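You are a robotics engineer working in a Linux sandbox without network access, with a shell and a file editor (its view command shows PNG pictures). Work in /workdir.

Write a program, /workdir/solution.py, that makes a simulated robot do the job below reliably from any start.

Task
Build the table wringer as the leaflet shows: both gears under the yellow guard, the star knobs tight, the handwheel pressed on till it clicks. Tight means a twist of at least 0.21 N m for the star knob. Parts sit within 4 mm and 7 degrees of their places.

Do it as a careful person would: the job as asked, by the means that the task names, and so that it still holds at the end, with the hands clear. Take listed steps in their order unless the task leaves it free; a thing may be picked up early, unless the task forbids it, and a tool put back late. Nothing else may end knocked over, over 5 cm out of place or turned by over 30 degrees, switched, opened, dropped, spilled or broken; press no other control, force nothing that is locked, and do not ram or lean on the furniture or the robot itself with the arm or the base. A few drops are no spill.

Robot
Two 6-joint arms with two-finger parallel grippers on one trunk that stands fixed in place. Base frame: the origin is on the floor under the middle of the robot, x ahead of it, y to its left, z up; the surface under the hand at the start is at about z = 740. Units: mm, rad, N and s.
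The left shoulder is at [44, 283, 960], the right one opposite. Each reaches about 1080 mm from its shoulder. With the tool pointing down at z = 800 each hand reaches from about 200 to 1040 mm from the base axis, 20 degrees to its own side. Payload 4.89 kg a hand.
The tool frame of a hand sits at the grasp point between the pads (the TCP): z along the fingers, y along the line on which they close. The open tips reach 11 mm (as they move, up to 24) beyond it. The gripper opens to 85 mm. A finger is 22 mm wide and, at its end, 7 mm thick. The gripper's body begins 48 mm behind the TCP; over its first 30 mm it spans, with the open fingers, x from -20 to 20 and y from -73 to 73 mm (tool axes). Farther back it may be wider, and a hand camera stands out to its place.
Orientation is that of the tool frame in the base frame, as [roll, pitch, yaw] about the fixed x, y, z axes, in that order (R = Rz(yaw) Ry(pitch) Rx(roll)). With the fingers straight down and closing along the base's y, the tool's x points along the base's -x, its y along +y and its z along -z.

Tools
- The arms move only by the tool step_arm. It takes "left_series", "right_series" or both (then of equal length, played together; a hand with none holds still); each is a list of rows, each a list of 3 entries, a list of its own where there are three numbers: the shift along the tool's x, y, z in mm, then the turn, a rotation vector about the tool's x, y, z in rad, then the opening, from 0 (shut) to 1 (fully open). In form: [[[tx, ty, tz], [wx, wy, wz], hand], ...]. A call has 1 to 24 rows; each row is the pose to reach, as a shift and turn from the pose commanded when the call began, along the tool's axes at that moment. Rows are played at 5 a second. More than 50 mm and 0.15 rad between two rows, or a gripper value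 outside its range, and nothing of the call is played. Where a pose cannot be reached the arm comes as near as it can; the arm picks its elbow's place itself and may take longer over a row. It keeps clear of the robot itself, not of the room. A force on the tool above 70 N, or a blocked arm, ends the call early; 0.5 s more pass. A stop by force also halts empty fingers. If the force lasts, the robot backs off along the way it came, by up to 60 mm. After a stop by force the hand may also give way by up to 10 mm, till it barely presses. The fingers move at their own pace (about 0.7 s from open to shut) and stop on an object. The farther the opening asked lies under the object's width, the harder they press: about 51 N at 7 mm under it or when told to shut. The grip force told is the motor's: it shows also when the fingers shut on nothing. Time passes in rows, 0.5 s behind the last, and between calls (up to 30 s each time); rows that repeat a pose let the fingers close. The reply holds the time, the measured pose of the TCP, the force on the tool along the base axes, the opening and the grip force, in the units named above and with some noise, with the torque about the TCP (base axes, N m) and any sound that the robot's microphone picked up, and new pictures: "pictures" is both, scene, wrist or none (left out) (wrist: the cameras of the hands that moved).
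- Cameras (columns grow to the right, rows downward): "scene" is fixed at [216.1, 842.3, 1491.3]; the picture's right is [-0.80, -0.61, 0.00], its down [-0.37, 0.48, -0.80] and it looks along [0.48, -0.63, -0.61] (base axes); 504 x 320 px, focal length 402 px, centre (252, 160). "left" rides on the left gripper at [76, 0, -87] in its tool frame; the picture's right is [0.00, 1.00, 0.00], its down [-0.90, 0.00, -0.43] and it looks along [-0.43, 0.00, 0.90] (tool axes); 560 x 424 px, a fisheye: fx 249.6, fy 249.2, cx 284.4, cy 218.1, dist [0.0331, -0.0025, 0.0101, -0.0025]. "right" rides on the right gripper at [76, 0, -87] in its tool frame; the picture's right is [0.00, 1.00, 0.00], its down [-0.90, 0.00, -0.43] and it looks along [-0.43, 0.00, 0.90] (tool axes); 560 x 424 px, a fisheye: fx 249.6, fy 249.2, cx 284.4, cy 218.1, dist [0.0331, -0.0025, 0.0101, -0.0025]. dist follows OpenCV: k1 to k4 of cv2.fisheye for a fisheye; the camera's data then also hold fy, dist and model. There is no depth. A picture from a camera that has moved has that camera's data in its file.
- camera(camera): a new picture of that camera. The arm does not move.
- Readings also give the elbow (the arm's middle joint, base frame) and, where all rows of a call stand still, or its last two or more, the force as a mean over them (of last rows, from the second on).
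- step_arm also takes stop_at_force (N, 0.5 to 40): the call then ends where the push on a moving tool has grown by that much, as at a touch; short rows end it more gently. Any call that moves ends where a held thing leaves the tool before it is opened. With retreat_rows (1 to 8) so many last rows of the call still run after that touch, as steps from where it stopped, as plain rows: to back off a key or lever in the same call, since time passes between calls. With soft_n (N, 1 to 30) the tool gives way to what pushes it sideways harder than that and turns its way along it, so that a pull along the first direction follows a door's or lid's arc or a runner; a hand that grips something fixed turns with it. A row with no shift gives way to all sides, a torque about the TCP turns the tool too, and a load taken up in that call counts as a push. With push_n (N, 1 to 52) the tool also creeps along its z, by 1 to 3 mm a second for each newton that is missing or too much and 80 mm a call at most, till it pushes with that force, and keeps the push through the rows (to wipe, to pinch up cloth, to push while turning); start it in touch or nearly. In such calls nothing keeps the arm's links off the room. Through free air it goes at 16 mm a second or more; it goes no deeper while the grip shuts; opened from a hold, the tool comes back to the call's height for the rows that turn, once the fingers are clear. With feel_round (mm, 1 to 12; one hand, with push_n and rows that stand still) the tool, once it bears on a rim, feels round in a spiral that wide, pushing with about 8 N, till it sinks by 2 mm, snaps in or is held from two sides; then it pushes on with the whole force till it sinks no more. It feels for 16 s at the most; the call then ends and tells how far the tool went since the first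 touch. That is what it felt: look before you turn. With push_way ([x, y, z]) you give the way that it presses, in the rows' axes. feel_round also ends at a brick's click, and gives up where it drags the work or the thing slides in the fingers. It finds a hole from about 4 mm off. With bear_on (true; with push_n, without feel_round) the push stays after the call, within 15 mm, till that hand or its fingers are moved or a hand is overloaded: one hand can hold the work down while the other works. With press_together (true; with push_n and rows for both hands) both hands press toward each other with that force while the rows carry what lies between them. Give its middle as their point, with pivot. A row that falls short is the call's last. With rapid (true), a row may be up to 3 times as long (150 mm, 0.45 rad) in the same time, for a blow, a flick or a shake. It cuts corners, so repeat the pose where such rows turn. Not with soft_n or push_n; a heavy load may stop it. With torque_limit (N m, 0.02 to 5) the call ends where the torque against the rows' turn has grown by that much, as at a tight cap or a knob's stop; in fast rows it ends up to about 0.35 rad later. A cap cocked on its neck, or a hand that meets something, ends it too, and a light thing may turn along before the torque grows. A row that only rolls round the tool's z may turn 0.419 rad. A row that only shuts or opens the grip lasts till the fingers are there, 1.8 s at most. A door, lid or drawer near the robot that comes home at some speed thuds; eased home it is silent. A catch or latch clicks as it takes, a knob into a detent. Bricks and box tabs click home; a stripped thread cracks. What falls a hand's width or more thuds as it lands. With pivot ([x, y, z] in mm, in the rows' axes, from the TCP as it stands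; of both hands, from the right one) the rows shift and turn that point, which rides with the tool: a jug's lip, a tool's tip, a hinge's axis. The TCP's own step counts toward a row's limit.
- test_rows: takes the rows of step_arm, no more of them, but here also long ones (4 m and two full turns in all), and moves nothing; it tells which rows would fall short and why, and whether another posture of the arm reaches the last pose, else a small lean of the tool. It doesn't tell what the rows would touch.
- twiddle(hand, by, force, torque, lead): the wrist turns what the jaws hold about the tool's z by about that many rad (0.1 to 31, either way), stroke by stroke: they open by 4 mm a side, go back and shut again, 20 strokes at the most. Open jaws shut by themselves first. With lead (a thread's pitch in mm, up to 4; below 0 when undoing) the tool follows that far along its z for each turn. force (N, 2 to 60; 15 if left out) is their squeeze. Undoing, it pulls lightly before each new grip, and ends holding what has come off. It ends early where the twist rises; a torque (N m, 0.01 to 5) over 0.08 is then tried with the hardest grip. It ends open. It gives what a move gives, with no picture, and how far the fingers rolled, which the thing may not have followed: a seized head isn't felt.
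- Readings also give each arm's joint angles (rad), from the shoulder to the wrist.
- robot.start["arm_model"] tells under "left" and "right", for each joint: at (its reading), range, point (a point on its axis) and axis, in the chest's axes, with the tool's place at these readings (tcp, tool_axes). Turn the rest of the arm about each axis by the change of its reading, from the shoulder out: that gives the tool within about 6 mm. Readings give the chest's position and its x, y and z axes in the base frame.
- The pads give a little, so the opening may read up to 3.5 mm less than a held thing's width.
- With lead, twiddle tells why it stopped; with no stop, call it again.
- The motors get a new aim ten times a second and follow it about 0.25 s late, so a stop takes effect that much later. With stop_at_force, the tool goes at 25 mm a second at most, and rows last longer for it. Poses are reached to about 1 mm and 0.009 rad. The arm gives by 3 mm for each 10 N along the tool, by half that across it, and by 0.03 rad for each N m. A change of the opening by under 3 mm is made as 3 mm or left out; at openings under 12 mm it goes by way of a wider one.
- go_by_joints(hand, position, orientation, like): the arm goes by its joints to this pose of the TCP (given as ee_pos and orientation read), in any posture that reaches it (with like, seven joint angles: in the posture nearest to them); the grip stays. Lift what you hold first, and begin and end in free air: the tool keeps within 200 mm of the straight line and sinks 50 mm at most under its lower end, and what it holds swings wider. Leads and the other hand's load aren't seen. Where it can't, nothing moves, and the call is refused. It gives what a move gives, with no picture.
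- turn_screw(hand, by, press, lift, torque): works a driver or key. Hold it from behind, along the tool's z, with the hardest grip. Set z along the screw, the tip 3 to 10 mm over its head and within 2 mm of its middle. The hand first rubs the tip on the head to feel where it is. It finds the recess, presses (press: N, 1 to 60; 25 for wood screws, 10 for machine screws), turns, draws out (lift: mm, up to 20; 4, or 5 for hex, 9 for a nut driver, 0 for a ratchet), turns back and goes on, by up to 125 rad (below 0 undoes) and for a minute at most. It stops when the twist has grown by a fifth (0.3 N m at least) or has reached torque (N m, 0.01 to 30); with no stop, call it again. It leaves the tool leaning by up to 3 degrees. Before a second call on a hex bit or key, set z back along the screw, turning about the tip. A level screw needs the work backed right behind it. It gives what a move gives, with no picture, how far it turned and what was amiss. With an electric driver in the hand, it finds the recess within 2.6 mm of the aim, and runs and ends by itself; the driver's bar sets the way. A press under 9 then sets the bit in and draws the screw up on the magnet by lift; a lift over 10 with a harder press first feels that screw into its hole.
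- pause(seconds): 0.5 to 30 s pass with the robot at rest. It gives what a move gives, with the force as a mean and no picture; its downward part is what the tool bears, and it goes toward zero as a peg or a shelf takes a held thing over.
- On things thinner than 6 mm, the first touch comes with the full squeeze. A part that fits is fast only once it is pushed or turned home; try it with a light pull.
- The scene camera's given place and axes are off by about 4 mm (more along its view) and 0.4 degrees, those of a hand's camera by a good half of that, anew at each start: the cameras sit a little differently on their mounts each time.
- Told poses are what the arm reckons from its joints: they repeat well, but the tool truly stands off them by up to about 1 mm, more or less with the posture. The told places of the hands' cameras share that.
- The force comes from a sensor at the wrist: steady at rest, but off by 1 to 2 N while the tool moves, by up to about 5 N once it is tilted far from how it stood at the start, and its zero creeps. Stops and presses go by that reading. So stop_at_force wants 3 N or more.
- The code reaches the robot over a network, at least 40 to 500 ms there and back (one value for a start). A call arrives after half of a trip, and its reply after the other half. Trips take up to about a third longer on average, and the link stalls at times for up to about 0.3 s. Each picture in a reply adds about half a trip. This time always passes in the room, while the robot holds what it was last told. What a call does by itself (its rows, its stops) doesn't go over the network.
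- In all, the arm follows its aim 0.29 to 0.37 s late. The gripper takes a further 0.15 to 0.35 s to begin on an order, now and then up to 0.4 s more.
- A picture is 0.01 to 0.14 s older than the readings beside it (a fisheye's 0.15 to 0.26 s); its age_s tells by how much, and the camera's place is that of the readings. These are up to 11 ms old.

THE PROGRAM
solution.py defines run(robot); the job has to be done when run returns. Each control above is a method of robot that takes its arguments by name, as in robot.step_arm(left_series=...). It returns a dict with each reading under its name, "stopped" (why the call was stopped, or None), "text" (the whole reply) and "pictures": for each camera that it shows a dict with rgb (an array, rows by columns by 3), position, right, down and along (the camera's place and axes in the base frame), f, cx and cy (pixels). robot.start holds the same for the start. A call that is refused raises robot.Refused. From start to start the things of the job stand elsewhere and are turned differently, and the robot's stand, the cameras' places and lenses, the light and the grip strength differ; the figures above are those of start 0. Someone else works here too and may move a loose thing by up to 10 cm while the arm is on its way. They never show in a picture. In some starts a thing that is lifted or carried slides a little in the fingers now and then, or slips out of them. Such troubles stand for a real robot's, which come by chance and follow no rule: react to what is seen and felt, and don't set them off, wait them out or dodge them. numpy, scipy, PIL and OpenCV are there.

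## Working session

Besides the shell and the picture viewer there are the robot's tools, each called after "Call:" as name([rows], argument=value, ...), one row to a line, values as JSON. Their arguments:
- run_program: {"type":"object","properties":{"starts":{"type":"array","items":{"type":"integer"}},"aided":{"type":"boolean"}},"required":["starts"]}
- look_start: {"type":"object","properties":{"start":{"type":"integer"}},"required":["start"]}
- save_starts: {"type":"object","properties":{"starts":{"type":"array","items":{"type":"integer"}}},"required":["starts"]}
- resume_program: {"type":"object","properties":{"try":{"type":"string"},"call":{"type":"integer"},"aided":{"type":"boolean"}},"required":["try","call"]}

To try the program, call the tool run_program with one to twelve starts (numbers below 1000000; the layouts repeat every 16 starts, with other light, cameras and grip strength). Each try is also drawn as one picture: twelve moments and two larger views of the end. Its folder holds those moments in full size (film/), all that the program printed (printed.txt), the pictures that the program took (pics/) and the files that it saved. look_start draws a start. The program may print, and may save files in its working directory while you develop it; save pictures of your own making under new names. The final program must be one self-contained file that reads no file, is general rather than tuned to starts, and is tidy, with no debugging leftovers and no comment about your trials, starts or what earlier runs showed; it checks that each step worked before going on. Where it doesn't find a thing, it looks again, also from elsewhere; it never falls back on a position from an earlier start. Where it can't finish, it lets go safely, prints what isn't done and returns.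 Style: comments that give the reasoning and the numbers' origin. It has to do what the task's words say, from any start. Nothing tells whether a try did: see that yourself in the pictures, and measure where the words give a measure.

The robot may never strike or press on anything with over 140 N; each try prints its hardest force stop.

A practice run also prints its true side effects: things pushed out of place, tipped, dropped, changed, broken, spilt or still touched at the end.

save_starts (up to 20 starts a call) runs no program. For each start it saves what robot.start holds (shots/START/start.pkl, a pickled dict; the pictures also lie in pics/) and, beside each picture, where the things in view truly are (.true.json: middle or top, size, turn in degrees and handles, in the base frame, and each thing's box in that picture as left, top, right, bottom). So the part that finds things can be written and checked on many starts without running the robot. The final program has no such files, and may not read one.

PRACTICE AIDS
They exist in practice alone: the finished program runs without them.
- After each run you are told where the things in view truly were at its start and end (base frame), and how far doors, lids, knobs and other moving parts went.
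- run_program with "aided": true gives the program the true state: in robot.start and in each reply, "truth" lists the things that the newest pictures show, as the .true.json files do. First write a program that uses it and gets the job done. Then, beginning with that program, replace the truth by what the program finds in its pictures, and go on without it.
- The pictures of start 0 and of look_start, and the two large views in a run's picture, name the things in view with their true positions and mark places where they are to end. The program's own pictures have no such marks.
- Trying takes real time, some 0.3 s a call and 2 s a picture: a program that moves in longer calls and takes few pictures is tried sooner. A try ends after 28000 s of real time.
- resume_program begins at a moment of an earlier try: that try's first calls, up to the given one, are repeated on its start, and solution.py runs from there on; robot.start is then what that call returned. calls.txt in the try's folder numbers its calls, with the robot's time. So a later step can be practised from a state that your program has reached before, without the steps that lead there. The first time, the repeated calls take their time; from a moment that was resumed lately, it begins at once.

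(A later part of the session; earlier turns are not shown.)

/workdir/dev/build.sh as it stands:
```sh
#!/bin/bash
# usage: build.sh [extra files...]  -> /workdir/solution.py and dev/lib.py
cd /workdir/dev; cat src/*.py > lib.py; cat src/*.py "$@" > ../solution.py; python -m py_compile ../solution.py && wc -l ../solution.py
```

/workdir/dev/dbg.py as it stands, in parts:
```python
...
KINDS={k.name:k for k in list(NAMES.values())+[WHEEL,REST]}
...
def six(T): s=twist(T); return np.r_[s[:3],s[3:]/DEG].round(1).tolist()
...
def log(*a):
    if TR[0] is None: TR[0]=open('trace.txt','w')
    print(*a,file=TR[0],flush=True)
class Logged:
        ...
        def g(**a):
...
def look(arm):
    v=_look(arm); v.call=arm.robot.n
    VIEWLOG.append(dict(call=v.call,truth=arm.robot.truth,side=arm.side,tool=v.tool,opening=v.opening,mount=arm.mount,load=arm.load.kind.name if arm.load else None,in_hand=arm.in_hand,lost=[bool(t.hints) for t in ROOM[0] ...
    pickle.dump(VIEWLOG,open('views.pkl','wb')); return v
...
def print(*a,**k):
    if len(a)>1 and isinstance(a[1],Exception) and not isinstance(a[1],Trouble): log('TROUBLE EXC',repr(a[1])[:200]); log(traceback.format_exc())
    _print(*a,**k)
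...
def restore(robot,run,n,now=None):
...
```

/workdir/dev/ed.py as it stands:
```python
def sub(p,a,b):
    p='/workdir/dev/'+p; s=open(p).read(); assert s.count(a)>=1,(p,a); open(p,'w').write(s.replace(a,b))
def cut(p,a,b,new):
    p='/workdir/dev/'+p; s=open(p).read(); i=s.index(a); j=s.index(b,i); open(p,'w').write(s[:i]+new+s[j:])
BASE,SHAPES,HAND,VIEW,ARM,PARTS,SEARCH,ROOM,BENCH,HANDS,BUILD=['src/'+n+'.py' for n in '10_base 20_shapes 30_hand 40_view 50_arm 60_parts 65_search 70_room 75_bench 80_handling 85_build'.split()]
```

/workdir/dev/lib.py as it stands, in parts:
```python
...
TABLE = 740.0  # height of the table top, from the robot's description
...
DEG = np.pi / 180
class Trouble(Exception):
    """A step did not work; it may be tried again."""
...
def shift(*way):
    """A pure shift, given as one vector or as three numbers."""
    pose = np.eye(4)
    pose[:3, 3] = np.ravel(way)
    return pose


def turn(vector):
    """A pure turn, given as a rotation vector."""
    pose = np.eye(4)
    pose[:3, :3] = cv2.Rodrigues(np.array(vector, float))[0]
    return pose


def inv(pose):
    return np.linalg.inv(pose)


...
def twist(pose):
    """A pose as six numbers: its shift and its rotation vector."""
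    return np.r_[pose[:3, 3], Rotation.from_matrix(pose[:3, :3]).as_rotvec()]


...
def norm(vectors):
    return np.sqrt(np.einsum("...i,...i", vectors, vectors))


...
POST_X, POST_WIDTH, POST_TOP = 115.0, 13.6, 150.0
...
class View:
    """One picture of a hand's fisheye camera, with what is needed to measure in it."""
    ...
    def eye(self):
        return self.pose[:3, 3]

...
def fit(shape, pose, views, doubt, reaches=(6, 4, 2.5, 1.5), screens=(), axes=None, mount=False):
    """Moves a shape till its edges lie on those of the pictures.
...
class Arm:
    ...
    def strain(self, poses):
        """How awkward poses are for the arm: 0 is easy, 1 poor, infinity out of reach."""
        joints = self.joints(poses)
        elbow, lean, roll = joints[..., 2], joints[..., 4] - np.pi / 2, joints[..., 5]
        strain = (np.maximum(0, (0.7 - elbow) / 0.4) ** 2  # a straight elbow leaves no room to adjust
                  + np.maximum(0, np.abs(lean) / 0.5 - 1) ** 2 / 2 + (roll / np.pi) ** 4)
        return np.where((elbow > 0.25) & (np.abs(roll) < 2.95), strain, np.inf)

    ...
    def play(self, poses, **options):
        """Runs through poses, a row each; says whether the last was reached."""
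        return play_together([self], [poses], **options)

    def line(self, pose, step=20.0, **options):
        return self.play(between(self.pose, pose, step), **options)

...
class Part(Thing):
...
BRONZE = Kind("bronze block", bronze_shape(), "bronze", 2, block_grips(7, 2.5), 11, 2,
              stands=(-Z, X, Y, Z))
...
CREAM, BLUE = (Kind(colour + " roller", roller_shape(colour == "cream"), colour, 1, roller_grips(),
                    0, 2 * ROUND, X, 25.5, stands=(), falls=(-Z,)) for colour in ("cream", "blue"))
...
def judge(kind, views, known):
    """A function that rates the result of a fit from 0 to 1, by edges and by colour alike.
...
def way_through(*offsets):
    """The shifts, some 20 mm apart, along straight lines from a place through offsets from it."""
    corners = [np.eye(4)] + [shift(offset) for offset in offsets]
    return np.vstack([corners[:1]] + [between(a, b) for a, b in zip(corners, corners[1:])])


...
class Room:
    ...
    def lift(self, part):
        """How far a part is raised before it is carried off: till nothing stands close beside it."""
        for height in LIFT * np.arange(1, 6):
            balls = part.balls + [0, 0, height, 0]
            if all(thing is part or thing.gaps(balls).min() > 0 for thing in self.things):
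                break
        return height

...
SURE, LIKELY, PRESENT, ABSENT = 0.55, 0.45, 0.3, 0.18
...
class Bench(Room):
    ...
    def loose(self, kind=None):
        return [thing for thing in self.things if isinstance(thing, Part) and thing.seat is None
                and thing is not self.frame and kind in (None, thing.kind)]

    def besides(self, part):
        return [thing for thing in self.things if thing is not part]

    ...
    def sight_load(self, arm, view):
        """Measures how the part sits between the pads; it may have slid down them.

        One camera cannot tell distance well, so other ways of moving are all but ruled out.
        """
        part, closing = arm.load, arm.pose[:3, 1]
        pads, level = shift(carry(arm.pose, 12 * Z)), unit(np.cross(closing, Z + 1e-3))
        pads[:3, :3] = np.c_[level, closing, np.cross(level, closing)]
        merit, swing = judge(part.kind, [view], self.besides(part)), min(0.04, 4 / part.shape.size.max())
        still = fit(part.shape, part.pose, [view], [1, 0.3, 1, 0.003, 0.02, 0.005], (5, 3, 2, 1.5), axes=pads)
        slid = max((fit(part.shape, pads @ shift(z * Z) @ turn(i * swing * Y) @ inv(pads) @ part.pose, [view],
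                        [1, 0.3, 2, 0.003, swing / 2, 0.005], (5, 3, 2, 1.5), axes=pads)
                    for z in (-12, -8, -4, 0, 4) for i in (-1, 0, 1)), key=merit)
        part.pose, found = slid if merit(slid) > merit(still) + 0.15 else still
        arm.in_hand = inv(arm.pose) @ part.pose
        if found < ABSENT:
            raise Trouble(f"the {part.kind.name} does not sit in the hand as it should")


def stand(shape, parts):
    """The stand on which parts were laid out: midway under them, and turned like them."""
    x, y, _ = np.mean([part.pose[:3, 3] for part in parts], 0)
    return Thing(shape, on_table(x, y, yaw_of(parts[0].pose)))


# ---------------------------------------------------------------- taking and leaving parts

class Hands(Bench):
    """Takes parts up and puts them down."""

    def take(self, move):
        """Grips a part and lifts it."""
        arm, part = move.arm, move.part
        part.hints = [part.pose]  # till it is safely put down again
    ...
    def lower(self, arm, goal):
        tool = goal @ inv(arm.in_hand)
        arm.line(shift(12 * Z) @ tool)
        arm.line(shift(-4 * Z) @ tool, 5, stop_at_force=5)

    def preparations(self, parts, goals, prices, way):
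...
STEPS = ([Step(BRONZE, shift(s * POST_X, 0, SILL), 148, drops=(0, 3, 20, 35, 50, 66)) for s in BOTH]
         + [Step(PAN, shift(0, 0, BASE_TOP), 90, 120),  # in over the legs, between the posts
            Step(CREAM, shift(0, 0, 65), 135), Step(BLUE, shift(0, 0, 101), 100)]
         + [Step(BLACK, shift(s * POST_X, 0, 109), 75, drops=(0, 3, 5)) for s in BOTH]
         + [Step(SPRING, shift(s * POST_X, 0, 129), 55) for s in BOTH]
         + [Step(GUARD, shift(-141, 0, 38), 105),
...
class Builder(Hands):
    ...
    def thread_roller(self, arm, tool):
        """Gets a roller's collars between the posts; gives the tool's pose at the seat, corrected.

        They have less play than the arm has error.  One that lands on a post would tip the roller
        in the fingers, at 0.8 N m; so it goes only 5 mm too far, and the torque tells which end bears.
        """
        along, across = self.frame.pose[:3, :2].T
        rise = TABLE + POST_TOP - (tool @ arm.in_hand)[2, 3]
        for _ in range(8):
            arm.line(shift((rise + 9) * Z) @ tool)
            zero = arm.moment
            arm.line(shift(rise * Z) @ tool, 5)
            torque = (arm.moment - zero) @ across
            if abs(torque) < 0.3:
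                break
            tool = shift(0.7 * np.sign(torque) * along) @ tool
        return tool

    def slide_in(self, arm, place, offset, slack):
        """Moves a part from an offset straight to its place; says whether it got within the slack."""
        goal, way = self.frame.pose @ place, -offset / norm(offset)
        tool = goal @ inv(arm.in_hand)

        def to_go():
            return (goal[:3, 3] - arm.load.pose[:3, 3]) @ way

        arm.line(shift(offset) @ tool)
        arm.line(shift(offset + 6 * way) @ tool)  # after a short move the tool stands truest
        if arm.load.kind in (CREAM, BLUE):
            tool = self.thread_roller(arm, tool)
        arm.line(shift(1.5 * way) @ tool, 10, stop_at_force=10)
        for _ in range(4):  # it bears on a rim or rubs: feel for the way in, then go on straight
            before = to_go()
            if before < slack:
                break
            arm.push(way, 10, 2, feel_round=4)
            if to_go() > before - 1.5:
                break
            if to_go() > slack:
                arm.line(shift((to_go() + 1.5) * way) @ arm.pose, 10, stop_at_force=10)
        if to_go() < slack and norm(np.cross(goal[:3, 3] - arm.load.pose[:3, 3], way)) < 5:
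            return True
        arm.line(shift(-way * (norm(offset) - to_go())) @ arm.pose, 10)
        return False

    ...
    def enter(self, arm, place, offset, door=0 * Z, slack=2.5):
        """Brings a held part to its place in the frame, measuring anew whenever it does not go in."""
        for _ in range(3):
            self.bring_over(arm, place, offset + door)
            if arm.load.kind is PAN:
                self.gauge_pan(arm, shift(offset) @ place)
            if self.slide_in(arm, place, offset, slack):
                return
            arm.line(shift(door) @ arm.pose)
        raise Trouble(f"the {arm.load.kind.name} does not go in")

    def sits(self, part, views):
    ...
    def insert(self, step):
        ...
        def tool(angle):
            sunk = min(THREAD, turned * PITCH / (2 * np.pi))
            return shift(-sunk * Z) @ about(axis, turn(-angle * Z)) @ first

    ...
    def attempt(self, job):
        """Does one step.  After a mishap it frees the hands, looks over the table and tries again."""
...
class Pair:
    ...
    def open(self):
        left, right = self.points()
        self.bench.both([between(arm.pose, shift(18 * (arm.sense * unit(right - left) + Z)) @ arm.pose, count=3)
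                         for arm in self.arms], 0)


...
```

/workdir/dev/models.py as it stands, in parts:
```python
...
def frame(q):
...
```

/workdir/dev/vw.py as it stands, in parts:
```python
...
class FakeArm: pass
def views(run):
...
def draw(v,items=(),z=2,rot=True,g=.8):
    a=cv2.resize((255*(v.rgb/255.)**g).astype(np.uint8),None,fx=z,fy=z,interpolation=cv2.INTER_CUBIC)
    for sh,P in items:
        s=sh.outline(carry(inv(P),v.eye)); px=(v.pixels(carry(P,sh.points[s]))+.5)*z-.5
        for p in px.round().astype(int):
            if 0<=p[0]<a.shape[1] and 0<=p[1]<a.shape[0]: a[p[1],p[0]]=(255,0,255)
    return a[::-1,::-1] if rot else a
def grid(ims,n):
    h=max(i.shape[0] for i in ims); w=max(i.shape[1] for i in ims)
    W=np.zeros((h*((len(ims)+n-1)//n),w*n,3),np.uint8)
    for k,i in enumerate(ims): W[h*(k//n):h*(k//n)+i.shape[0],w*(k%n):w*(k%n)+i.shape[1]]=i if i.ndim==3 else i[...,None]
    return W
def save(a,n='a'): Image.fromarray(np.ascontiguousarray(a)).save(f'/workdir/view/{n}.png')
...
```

Call:
resume_program(try="050_start119", call=65, aided=true)

```text
start 119: the program ran to its end; ended at 165 s after 1 calls; force stops 0; side effects: tw seat1 is still touched; picture: runs/053_start119/film.png
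truly, at the start (base frame, mm): wringer frame middle [867.0, -55.0, 827.0], turned 87.0 degrees; drip pan middle [876.0, 312.0, 748.0], turned 5.0 degrees; bronze bearing block middle [636.0, 258.0, 750.0], turned -104.0 degrees; black pressure block middle [744.0, -562.0, 754.0], turned 48.0 degrees; red spring middle [673.0, 176.0, 750.0], turned 24.0 degrees; bronze bearing block middle [923.0, 514.0, 750.0], turned 169.0 degrees; black pressure block middle [619.0, -312.0, 754.0], turned 172.0 degrees; red spring middle [649.0, 433.0, 750.0], turned -147.0 degrees; cream roller middle [734.0, -8.0, 766.0], turned -2.0 degrees; blue roller middle [670.0, 8.0, 766.0], turned -2.0 degrees; feed board middle [905.0, -348.0, 756.0], turned -3.0 degrees; feed board middle [901.0, -438.0, 756.0], turned -3.0 degrees; yellow gear guard middle [989.0, 229.0, 784.0], turned -128.0 degrees; top bar middle [851.0, 409.0, 746.0], turned -2.0 degrees; star knob middle [759.0, 543.0, 749.0], turned -58.0 degrees; star knob middle [809.0, 237.0, 749.0], turned -84.0 degrees
truly, at the end (base frame, mm): wringer frame middle [857.0, 12.0, 827.0], turned 88.0 degrees; drip pan middle [876.0, 312.0, 748.0], turned 5.0 degrees; bronze bearing block middle [853.0, -88.0, 896.0], turned -92.0 degrees; black pressure block middle [744.0, -562.0, 754.0], turned 48.0 degrees; red spring middle [673.0, 176.0, 750.0], turned 24.0 degrees; bronze bearing block middle [923.0, 514.0, 750.0], turned 169.0 degrees; black pressure block middle [619.0, -312.0, 754.0], turned 172.0 degrees; red spring middle [649.0, 433.0, 750.0], turned -147.0 degrees; cream roller middle [734.0, -8.0, 766.0], turned -2.0 degrees; blue roller middle [670.0, 8.0, 766.0], turned -2.0 degrees; feed board middle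 [905.0, -348.0, 756.0], turned -3.0 degrees; feed board middle [901.0, -438.0, 756.0], turned -3.0 degrees; yellow gear guard middle [989.0, 229.0, 784.0], turned -128.0 degrees; top bar middle [851.0, 409.0, 746.0], turned -2.0 degrees; star knob middle [759.0, 543.0, 749.0], turned -58.0 degrees; star knob middle [809.0, 237.0, 749.0], turned -84.0 degrees
left [830.0, -87.9, 908.1] [3.141, 0.888, 3.109] [1.3, -1.0, 1.0] [-0.01, 0.28, 0.08] stopped in row 6 (left hand): the force on the tool changed by as much as was asked; the commanded pose now lies on the row's line, as far along as the tool got
[{'name': 'wringer frame', 'centre': [857.0, 12.0, 827.0], 'size': [300.0, 160.0, 175.0], 'yaw': 88.0, 'tilt': 0, 'foot_top_z': [740.0, 915.0]}, {'name': 'bronze bearing block', 'centre': [853.0, -88.0, 896.0], 'size': [24.0, 36.0, 20.0], 'yaw': -92.0, 'tilt': 19, 'foot_top_z': [881.0, 912.0]}, {'name': 'bronze bearing block', 'centre': [923.0, 514.0, 750.0], 'size': [24.0, 36.0, 20.0], 'yaw': 169.0, 'tilt': 0, 'foot_top_z': [740.0, 760.0]}]
```

```bash
cd /workdir/dev; grep -n "CAMERA_AT" src/*.py | head -3; cat > t.py <<'E'
from vw import *
import time
V=views('051_start127'); v0=[v for v in V if v.call==138][0]
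CAM=inv(v0.tool)@v0.told
def load(run,n,mount,opening):
    f=glob.glob(f'/workdir/runs/{run}/pics/{n:03d}_*.png')[0]
    j=json.load(open(f[:-3]+'json')); j['rgb']=np.array(Image.open(f).convert('RGB'))
    a=FakeArm(); a.pose=np.eye(4); a.opening=opening; a.mount=mount
    v=View(j,a); a.pose=v.tool=v.told@inv(CAM); return v
def wide(kind,view,in_hand,known):
    merit=judge(kind,[view],known); pads=view.tool@shift(12*Z); pose=view.tool@in_hand
    swing=min(0.12,15/kind.shape.size.max())
    angles=np.arange(-round(1/swing),round(1/swing)+1)*swing
    fits=[fit(kind.shape,pads@turn(a*Y)@inv(pads)@pose,[view],[2,0.3,2,0.003,swing/2,0.005],(8,6,4,3,2,1.5),axes=pads) for a in angles]
    m=[merit(f) for f in fits]; i=int(np.argmax(m))
    print(' '.join(f'{x*100:.0f}' for x in m)); print(' best',round(angles[i]/DEG),round(m[i],2),round(fits[i][1],2),'zero',round(m[len(m)//2],2),six(inv(pads)@fits[i][0]@inv(pose)@pads))
    return fits[i][0]
ims=[]
known=[Part(KINDS[n],P) for n,P in v0.log['things'] if n!='cream roller']
for n in 137,156,172:
    v=load('050_start127',n,v0.arm.mount,35.5); t=time.time()
    P=wide(CREAM,v,v0.log['in_hand'],known); print(time.time()-t); ims.append(draw(v,[(CREAM.shape,P)],1))
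for run,ns in ('050_start119',(78,91,100)),('050_start121',(123,136,145)):
    v=load(run,ns[0],np.eye(4),24); m=judge(BRONZE,[v],[])
    r=max((fit(BRONZE.shape,v.tool@inv(g.pose),[v],[2,2,2,.005,.005,.005],(8,6,4,3,2,1.5)) for g in BRONZE.fitting),key=m); H=inv(v.tool)@r[0]; print(r[1],six(H))
    for n in ns:
        v=load(run,n,np.eye(4),24); P=wide(BRONZE,v,H,[]); ims.append(draw(v,[(BRONZE.shape,P)],4)[440:864,820:1380])
save(grid(ims,3))
E
python t.py
```

```text
src/30_hand.py:5:CAMERA_AT = np.array([76.0, 0.0, -87.0])  # in the tool frame, from the robot's description
src/75_bench.py:56:                    @ shift(-CAMERA_AT - far * sight))
src/75_bench.py:57:            eye, cost = carry(pose, CAMERA_AT), arm.strain(pose) + far / 100 + abs(side) / 200
-6 -7 -8 -7 -8 -9 -5 -3 -2 -2 1 0 -0 1 1 2 6 39 65 69 70 71 47 31 20 28 6 11 11 15 13 11 14 12 15 10 14 0 0 0 0
 best 3 0.71 0.78 zero 0.7 [-1.5, 0.0, 0.0, 0.0, 0.6, -0.2]
1.1610701084136963
-1 -1 -1 -0 -0 1 1 5 5 4 4 -0 2 2 4 12 11 10 10 24 46 61 63 63 65 64 64 19 16 16 12 10 14 13 14 9 16 0 0 0 0
 best 12 0.65 0.87 zero 0.46 [-1.8, 0.0, -0.3, -0.0, 10.0, 0.1]
1.1371934413909912
1 -0 0 -1 -1 -1 2 3 2 4 6 1 1 3 4 7 11 12 10 9 21 64 67 67 67 67 67 68 22 13 12 13 14 12 11 9 14 0 0 0 0
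 best 20 0.68 0.89 zero 0.21 [-1.5, 0.0, -0.3, -0.0, 13.6, 0.1]
1.1234018802642822
0.8149802987939905 [5.7, -1.3, 37.1, 90.7, -90.7, -52.4]
-5 6 16 23 44 55 80 82 85 71 58 48 45 41 41 37 31
 best 0 0.85 0.87 zero 0.85 [0.3, 0.0, -0.1, -0.0, -1.7, 0.0]
20 27 32 63 86 54 59 52 46 47 33 31 30 29 27 33 32
 best -28 0.86 0.83 zero 0.46 [4.4, 0.0, -0.1, 0.0, -33.1, 0.1]
16 31 32 57 91 59 59 51 50 48 30 34 29 31 28 31 27
 best -28 0.91 0.92 zero 0.5 [4.7, 0.0, -0.0, 0.0, -34.6, 0.1]
0.7065748138223491 [4.4, -0.7, 37.8, 90.7, -90.7, -52.4]
-6 -4 -2 16 43 59 77 69 74 75 56 43 39 35 35 32 29
 best -14 0.77 0.78 zero 0.74 [0.9, -0.0, 1.2, 0.0, -8.9, 0.0]
5 10 10 21 79 70 60 50 56 47 21 20 22 24 27 23 20
 best -28 0.79 0.73 zero 0.56 [3.0, -0.0, 1.6, -0.0, -26.4, 0.0]
7 5 33 34 80 80 55 50 42 34 32 24 22 30 31 30 29
 best -21 0.8 0.71 zero 0.42 [3.9, -0.0, 0.6, 0.0, -28.5, 0.0]
```

View /workdir/view/a.png

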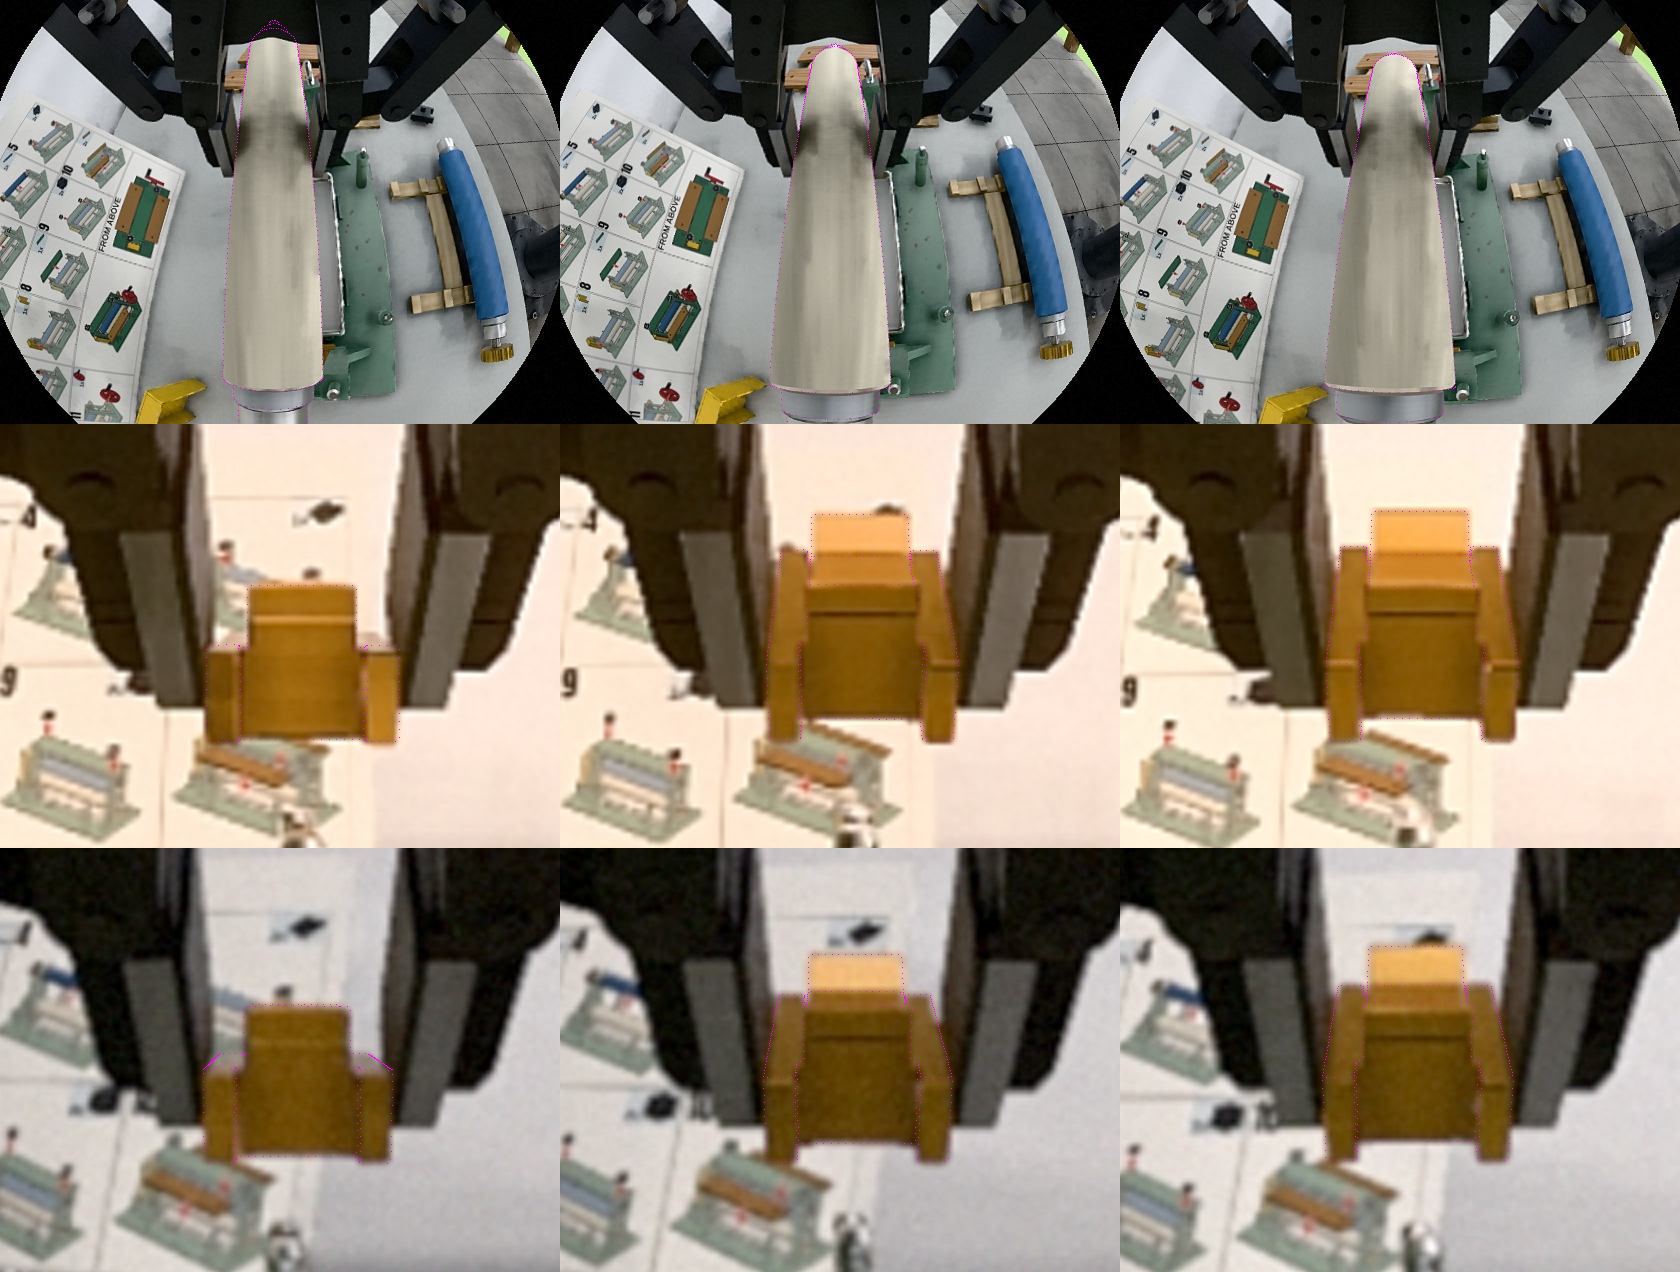

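Call:
resume_program(try="050_start127", call=155, aided=true)

```text
start 127: the program ran to its end; ended at 401 s after 1 calls; force stops 0; side effects: tw lower is still touched; picture: runs/054_start127/film.png
truly, at the start (base frame, mm): wringer frame middle [848.0, 13.0, 827.0], turned -91.0 degrees; drip pan middle [862.0, 337.0, 748.0], turned -4.0 degrees; bronze bearing block middle [670.0, 187.0, 750.0], turned 116.0 degrees; black pressure block middle [664.0, -191.0, 754.0], turned 68.0 degrees; red spring middle [886.0, 199.0, 750.0], turned 64.0 degrees; bronze bearing block middle [993.0, 1.0, 750.0], turned 99.0 degrees; black pressure block middle [655.0, -298.0, 754.0], turned 90.0 degrees; red spring middle [767.0, 240.0, 750.0], turned 3.0 degrees; cream roller middle [721.0, -2.0, 766.0], turned 0.0 degrees; blue roller middle [657.0, 11.0, 766.0], turned 0.0 degrees; feed board middle [908.0, -341.0, 756.0], turned -21.0 degrees; feed board middle [876.0, -425.0, 756.0], turned -21.0 degrees; yellow gear guard middle [1008.0, 185.0, 784.0], turned 160.0 degrees; top bar middle [943.0, 421.0, 746.0], turned 2.0 degrees; star knob middle [775.0, 427.0, 749.0], turned -10.0 degrees; star knob middle [670.0, 361.0, 749.0], turned 161.0 degrees
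truly, at the end (base frame, mm): wringer frame middle [822.0, 3.0, 827.0], turned -100.0 degrees; drip pan middle [820.0, -11.0, 762.0], turned 80.0 degrees; bronze bearing block middle [839.0, 101.0, 786.0], turned -100.0 degrees; black pressure block middle [664.0, -191.0, 754.0], turned 68.0 degrees; red spring middle [886.0, 199.0, 750.0], turned 64.0 degrees; bronze bearing block middle [800.0, -126.0, 786.0], turned 80.0 degrees; black pressure block middle [655.0, -298.0, 754.0], turned 90.0 degrees; red spring middle [767.0, 240.0, 750.0], turned 3.0 degrees; cream roller middle [736.0, 1.0, 826.0], turned -120.0 degrees; blue roller middle [647.0, 14.0, 766.0], turned -6.0 degrees; feed board middle [908.0, -341.0, 756.0], turned -21.0 degrees; feed board middle [876.0, -425.0, 756.0], turned -21.0 degrees; yellow gear guard middle [1008.0, 185.0, 784.0], turned 160.0 degrees; top bar middle [943.0, 421.0, 746.0], turned 2.0 degrees; star knob middle [775.0, 427.0, 749.0], turned -10.0 degrees; star knob middle [670.0, 361.0, 749.0], turned 161.0 degrees
left [737.5, 5.7, 837.9] [-2.894, 0.059, 1.606] [30.0, 4.3, 27.4] [0.17, 0.52, 1.15] None
[{'name': 'wringer frame', 'centre': [822.0, 3.0, 827.0], 'size': [300.0, 160.0, 175.0], 'yaw': -100.0, 'tilt': 0, 'foot_top_z': [740.0, 915.0]}, {'name': 'bronze bearing block', 'centre': [839.0, 101.0, 786.0], 'size': [24.0, 36.0, 20.0], 'yaw': -100.0, 'tilt': 0, 'foot_top_z': [776.0, 796.0]}, {'name': 'bronze bearing block', 'centre': [800.0, -126.0, 786.0], 'size': [24.0, 36.0, 20.0], 'yaw': 80.0, 'tilt': 0, 'foot_top_z': [776.0, 796.0]}]
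```

```bash
cd /workdir/dev; sed -n 1,175p src/70_room.py
```

```text
# ---------------------------------------------------------------- paths and grips

TIGHT = 5.0  # least gap at a grip: the models and the arm are each good to 1 or 2 mm
LIFT = 40.0  # takes a part out of its stand and over its low neighbours

# Taking a part somewhere: `tool` is the tool's pose in the part's frame, `goal` the part's new pose.
# From a goal in the air, the other arm makes the `onward` Move.  Without a `grip`, the part is pushed.
Move = collections.namedtuple("Move", "cost part arm grip tool goal onward", defaults=(None, None))


def way_through(*offsets):
    """The shifts, some 20 mm apart, along straight lines from a place through offsets from it."""
    corners = [np.eye(4)] + [shift(offset) for offset in offsets]
    return np.vstack([corners[:1]] + [between(a, b) for a, b in zip(corners, corners[1:])])


UP = way_through(LIFT * Z)


class Room:
    """The two arms and what stands on the table; plans moves that touch nothing."""

    def __init__(self, robot):
        self.robot = robot
        self.arms = self.left, self.right = Arm(robot, "left"), Arm(robot, "right")
        self.things = []
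        self.tried = collections.Counter()  # a price on the grips and pushes of a step's earlier tries
        self.area = None  # least and greatest x and y at which things were found on the table

    def other(self, arm):
        return self.right if arm is self.left else self.left

    def gaps(self, arm, joints, opening, ignore=(), loaded=False, alone=False):
        """For rows of joint angles, the least gap between the arm and the rest; exact up to ROOMY."""
        balls = arm.balls(joints, opening, loaded)
        gaps = balls[..., 2] - balls[..., 3] - TABLE + 2
        things = [thing for thing in self.things if thing is not arm.load and thing not in ignore]
        distances = cdist(np.reshape([thing.middle for thing in things], (-1, 3)), balls[..., :3].reshape(-1, 3))
        for thing, distance in zip(things, distances):
            near = distance.reshape(gaps.shape) < balls[..., 3] + thing.shape.radius + ROOMY
            if near.any():
                gaps[near] = np.minimum(gaps[near], thing.gaps(balls[near]))
        gaps += 3 * (balls[..., 3] < 6.5)  # the pads' place is known best, and they have to come near
        if not alone:
            other = self.other(arm)
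            theirs = other.balls(other.joints(other.pose[None], checked=False), other.opening)[0]
            return np.minimum(gaps.min(1), apart(balls, theirs[theirs[:, 3] > 7]) - 15)
        return gaps.min(1)

    def route(self, arm, goal):
        """Tool poses along a free way to the goal, or None.

        The joints move evenly, so the wrist never winds up.  Where something is in the way,
        the hand first backs off along its fingers or straight up, or the arm lifts from the
        shoulder, which raises the hand without turning it.
        """
        tools = np.array([arm.pose, goal])
        ends = np.array([arm.joints(arm.pose, checked=False), arm.joints(goal)])
        opening = max(arm.opening, arm.asked)
        if np.isnan(ends).any():
            return None
        end_gaps = self.gaps(arm, ends, opening, loaded=True)
        lever = np.array([900, 900, 650, 350, 300, 120])  # mm of travel for a radian of each joint

        def through(corners):
            return np.vstack([corners[0]] + [np.linspace(a, b, int(np.ceil(norm((b - a) * lever) / 15)) + 1)[1:]
                                             for a, b in zip(corners, corners[1:])])

        def free(corners, share):
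            joints = through(corners)
            away = norm(arm.skeleton(joints)[0][:, None, :3, 3] - tools[:, :3, 3])
            # Near its ends the way may be as narrow as they are.
            need = np.minimum(ROOMY, (end_gaps - 2 + 0.25 * np.maximum(0, away - 70)).min(1))
            return np.all(self.gaps(arm, joints, opening, loaded=True) >= np.minimum(need, share * need))

        def taut(joints, share):
            kept = [0]
            while kept[-1] < len(joints) - 1:
                kept.append(next((i for i in range(len(joints) - 1, kept[-1], -2)
                                  if free(joints[[kept[-1], i]], share)), kept[-1] + 1))
            return through(joints[kept])

        @functools.cache
        def outlet(end, share, back, up, lift):
            backed = arm.joints(shift(up * Z) @ tools[end] @ shift(-back * Z)) if back or up else ends[end]
            corners = [ends[end], backed, backed - lift / 900 * np.array([0, 1, 0, 1, 0, 0])]
            return corners if not np.isnan(backed).any() and free(corners, share) else None

        detours = [(back, up, lift) for back, up in ((0, 0), (60, 0), (0, 70), (120, 0), (0, 140))
                   for lift in (0, 45, 90, 150, 230, 340)]
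        for share in 1, 0.4:  # a narrower way is better than none
            for first, last in sorted(itertools.product(detours, repeat=2), key=np.sum):
                out, home = outlet(0, share, *first), outlet(1, share, *last)
                if out and home and free([out[-1], home[-1]], share):
                    joints = through(out + home[::-1])
                    if arm.load and len(joints) > 8:  # a load goes no higher than it has to
                        joints = np.vstack([taut(taut(joints[:-4], share)[::-1], share)[::-1], joints[-4:]])
                    poses = arm.skeleton(joints)[0]
                    return thinned(np.vstack([poses[:-1], [goal]]), 35 if arm.load else 45)
        return None

    def travel(self, arm, goal):
        way = self.route(arm, goal)
        if way is None:
            raise Trouble(f"no free way for the {arm.side} arm")
        if not arm.play(way):
            raise Trouble(f"the {arm.side} arm was stopped on its way: {arm.stopped}")

    def both(self, ways, opening, **options):
        for arm in self.arms:
            arm.asked = opening
        return play_together(self.arms, ways, **options)

    def park(self, arm):
        """High up at its own side an arm is out of the other's way."""
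        goal = shift(520, -arm.sense * 500, TABLE + 300) @ DOWN
        if norm(arm.pose[:3, 3] - goal[:3, 3]) > 30:
            self.travel(arm, goal)

    def crowding(self, arm, tool, grip, way, ignore):
        """Cost of gripping or letting go at a pose: loaded along a way from it, empty behind it."""
        loaded, empty = arm.joints(way @ tool), arm.joints(np.linspace(tool, arm.behind(tool), 5))
        if not np.all(np.vstack([loaded, empty])[:, 2] > 0.2):  # a nearly straight elbow, or NaN
            return np.inf
        cost = nearness(self.gaps(arm, empty, grip.opening, ignore, alone=True))
        return max(cost, nearness(self.gaps(arm, loaded, grip.width, ignore, alone=True)) if cost < np.inf else 0)

    def access(self, arm, part, grip, poses, prices, way, limit=np.inf):
        """Of several poses of a part, the one that suits a grip best: its cost and the pose.

        `way` holds the motions, in the room, that the part makes from there: one row for
        all poses, or one for each.
        """
        tools = poses @ grip.pose
        ways = np.broadcast_to(way.reshape(len(way), -1, 4, 4), (len(way), len(poses), 4, 4))
        costs = effort(arm, ways @ tools) + prices
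        best = np.inf, None
        likeliest = np.argsort(costs)[:min(48, np.sum(costs < limit))]  # gaps take long to work out
        if len(likeliest):
            gaps = self.gaps(arm, arm.joints(tools[likeliest]), grip.opening, [part], alone=True)
            likeliest = likeliest[gaps >= TIGHT]
        for i in likeliest:
            if costs[i] >= min(best[0], limit):
                break
            cost = costs[i] + self.crowding(arm, tools[i], grip, ways[:, i], [part])
            if cost < best[0]:
                best = cost, poses[i]
        return best

    def lift(self, part):
        """How far a part is raised before it is carried off: till nothing stands close beside it."""
        for height in LIFT * np.arange(1, 6):
            balls = part.balls + [0, 0, height, 0]
            if all(thing is part or thing.gaps(balls).min() > 0 for thing in self.things):
                break
        return height

    def choose(self, parts, goals, prices, way, holds):
        """The best Move that takes one of the parts to one of the goals in one of some grips, or None."""
        best, ups = None, [way_through(self.lift(part) * Z) for part in parts]
        for grip, arm, (part, up) in itertools.product(holds, self.arms, zip(parts, ups)):
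            cost, swing = grip.cost + self.tried[arm, grip], part.kind.swing(grip)
            limit = (best.cost if best else np.inf) - cost
            if limit <= 0:
                continue
            taking, start = self.access(arm, part, grip, part.pose @ part.kind.copies @ swing, 0, up, limit)
            if taking < limit:
                leaving, goal = self.access(arm, part, grip, goals, prices, way, limit - taking)
                if taking + leaving < limit:
                    best = Move(cost + taking + leaving, part, arm, grip,
                                inv(part.pose) @ start @ grip.pose, goal @ swing @ inv(start) @ part.pose)
        return best
```

```bash
cd /workdir/dev; cat > e.py <<'E'
from ed import *
cut(BUILD,'        They have less play than the arm has error.','    def slide_in','''        They have less play than the arm has error.  One that lands on a post would tip the roller
        in the fingers, at 0.8 N m; so it goes by steps, and the torque tells which end bears.
        """
        along, across = self.frame.pose[:3, :2].T
        rise = TABLE + POST_TOP - (tool @ arm.in_hand)[2, 3]

        def bearing():
            for deeper in 0, 2:  # 5 and 7 mm past the first touch
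                arm.line(shift((rise - deeper) * Z) @ tool, 5)
                torque = (arm.moment - zero) @ across
                if abs(torque) > 0.3:  # twice the reading's scatter
                    return np.sign(torque)
            return 0

        arm.line(shift((rise + 9) * Z) @ tool)
        zero = arm.moment
        for _ in range(8):
            end = bearing()
            if not end:
                break
            tool = shift(0.7 * end * along) @ tool
            arm.line(shift((rise + 9) * Z) @ tool)
        return tool

''')
sub(BUILD,'''                return
            arm.line(shift(door) @ arm.pose)
''','''                return
            if self.has_turned(arm):
                rising = way_through(self.lift(arm.load) * Z) @ arm.pose  # or its low end would catch a stud
                arm.play(rising[arm.strain(rising) < np.inf])
                raise Trouble(f"the {arm.load.kind.name} has turned in the fingers")
            arm.line(shift(door) @ arm.pose)
''')
sub(BENCH,'''does not sit in the hand as it should")
''','''does not sit in the hand as it should")

    def has_turned(self, arm):
        """Whether a part that met a rim has turned between the pads; if so, measures how far."""
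        part, view, pads = arm.load, arm.look(), arm.pose @ shift(12 * Z)
        merit = judge(part.kind, [view], self.besides(part))
        step = min(0.12, 15 / part.shape.size.max())  # rad; about as far as one fit can follow
        fits = [fit(part.shape, pads @ turn(angle * Y) @ inv(pads) @ part.pose, [view],
                    [2, 0.3, 2, 0.003, step / 2, 0.005], (8, 6, 4, 3, 2, 1.5), axes=pads)
                for angle in np.r_[0, -1:1:step]]
        best = max(fits, key=merit)
        pose, found = best if merit(best) > merit(fits[0]) + 0.15 else fits[0]
        if found < PRESENT or norm(twist(inv(part.pose) @ pose)[3:]) < step:
            return False
        part.pose, arm.in_hand = pose, inv(arm.pose) @ pose
        return True
''')
sub(HANDS,'''        arm.line(shift(12 * Z) @ tool)
        arm.line(shift(-4 * Z) @ tool, 5, stop_at_force=5)
''','''        if arm.line(shift(12 * Z) @ tool, stop_at_force=10):
            arm.line(shift(-4 * Z) @ tool, 5, stop_at_force=5)
''')
E
python e.py; cat > x5.py <<'E'
def run(robot):
    b=restore(robot,'051_start127',129,126); a=b.left
    L=[l for l in pickle.load(open('/workdir/runs/051_start127/views.pkl','rb')) if l['call']==138][0]
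    p=b.loose(CREAM)[0]; p.taken_from=p.pose; p.hints=[p.pose]; a.load=p; a.in_hand=L['in_hand']; a.asked=28; p.pose=a.pose@a.in_hand
    first=[1]
    def job():
        if first:
            first.pop(); P=p.pose; t=b.has_turned(a); log('TURNED',t,six(inv(P)@p.pose))
            rising = way_through(b.lift(p) * Z) @ a.pose
            a.play(rising[a.strain(rising) < np.inf]); raise Trouble('turned')
        b.insert(STEPS[3])
    print(b.attempt(job)); print(b.attempt(functools.partial(b.insert,STEPS[4]))); b.attempt(b.free_hands)
E
./build.sh dbg.py x5.py
```

```text
2843 ../solution.py
```

Call:
resume_program(try="050_start127", call=126, aided=true)

```text
start 127: the program ran to its end; ended at 471 s after 65 calls; force stops 0; side effects: none; picture: runs/055_start127/film.png
truly, at the start (base frame, mm): wringer frame middle [848.0, 13.0, 827.0], turned -91.0 degrees; drip pan middle [862.0, 337.0, 748.0], turned -4.0 degrees; bronze bearing block middle [670.0, 187.0, 750.0], turned 116.0 degrees; black pressure block middle [664.0, -191.0, 754.0], turned 68.0 degrees; red spring middle [886.0, 199.0, 750.0], turned 64.0 degrees; bronze bearing block middle [993.0, 1.0, 750.0], turned 99.0 degrees; black pressure block middle [655.0, -298.0, 754.0], turned 90.0 degrees; red spring middle [767.0, 240.0, 750.0], turned 3.0 degrees; cream roller middle [721.0, -2.0, 766.0], turned 0.0 degrees; blue roller middle [657.0, 11.0, 766.0], turned 0.0 degrees; feed board middle [908.0, -341.0, 756.0], turned -21.0 degrees; feed board middle [876.0, -425.0, 756.0], turned -21.0 degrees; yellow gear guard middle [1008.0, 185.0, 784.0], turned 160.0 degrees; top bar middle [943.0, 421.0, 746.0], turned 2.0 degrees; star knob middle [775.0, 427.0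, 749.0], turned -10.0 degrees; star knob middle [670.0, 361.0, 749.0], turned 161.0 degrees
truly, at the end (base frame, mm): wringer frame middle [848.0, 13.0, 827.0], turned -91.0 degrees; drip pan middle [848.0, -2.0, 762.0], turned 89.0 degrees; bronze bearing block middle [849.0, 113.0, 786.0], turned -91.0 degrees; black pressure block middle [664.0, -191.0, 754.0], turned 68.0 degrees; red spring middle [886.0, 199.0, 750.0], turned 64.0 degrees; bronze bearing block middle [847.0, -117.0, 786.0], turned 89.0 degrees; black pressure block middle [655.0, -298.0, 754.0], turned 90.0 degrees; red spring middle [767.0, 240.0, 750.0], turned 3.0 degrees; cream roller middle [848.0, -4.0, 804.0], turned -1.0 degrees; blue roller middle [848.0, 9.0, 840.0], turned -1.0 degrees; feed board middle [908.0, -341.0, 756.0], turned -21.0 degrees; feed board middle [876.0, -425.0, 756.0], turned -21.0 degrees; yellow gear guard middle [1008.0, 185.0, 784.0], turned 160.0 degrees; top bar middle [943.0, 421.0, 746.0], turned 2.0 degrees; star knob middle [775.0, 427.0, 749.0], turned -10.0 degrees; star knob middle [670.0, 361.0, 749.0], turned 161.0 degrees
Trouble: turned
True
True
```

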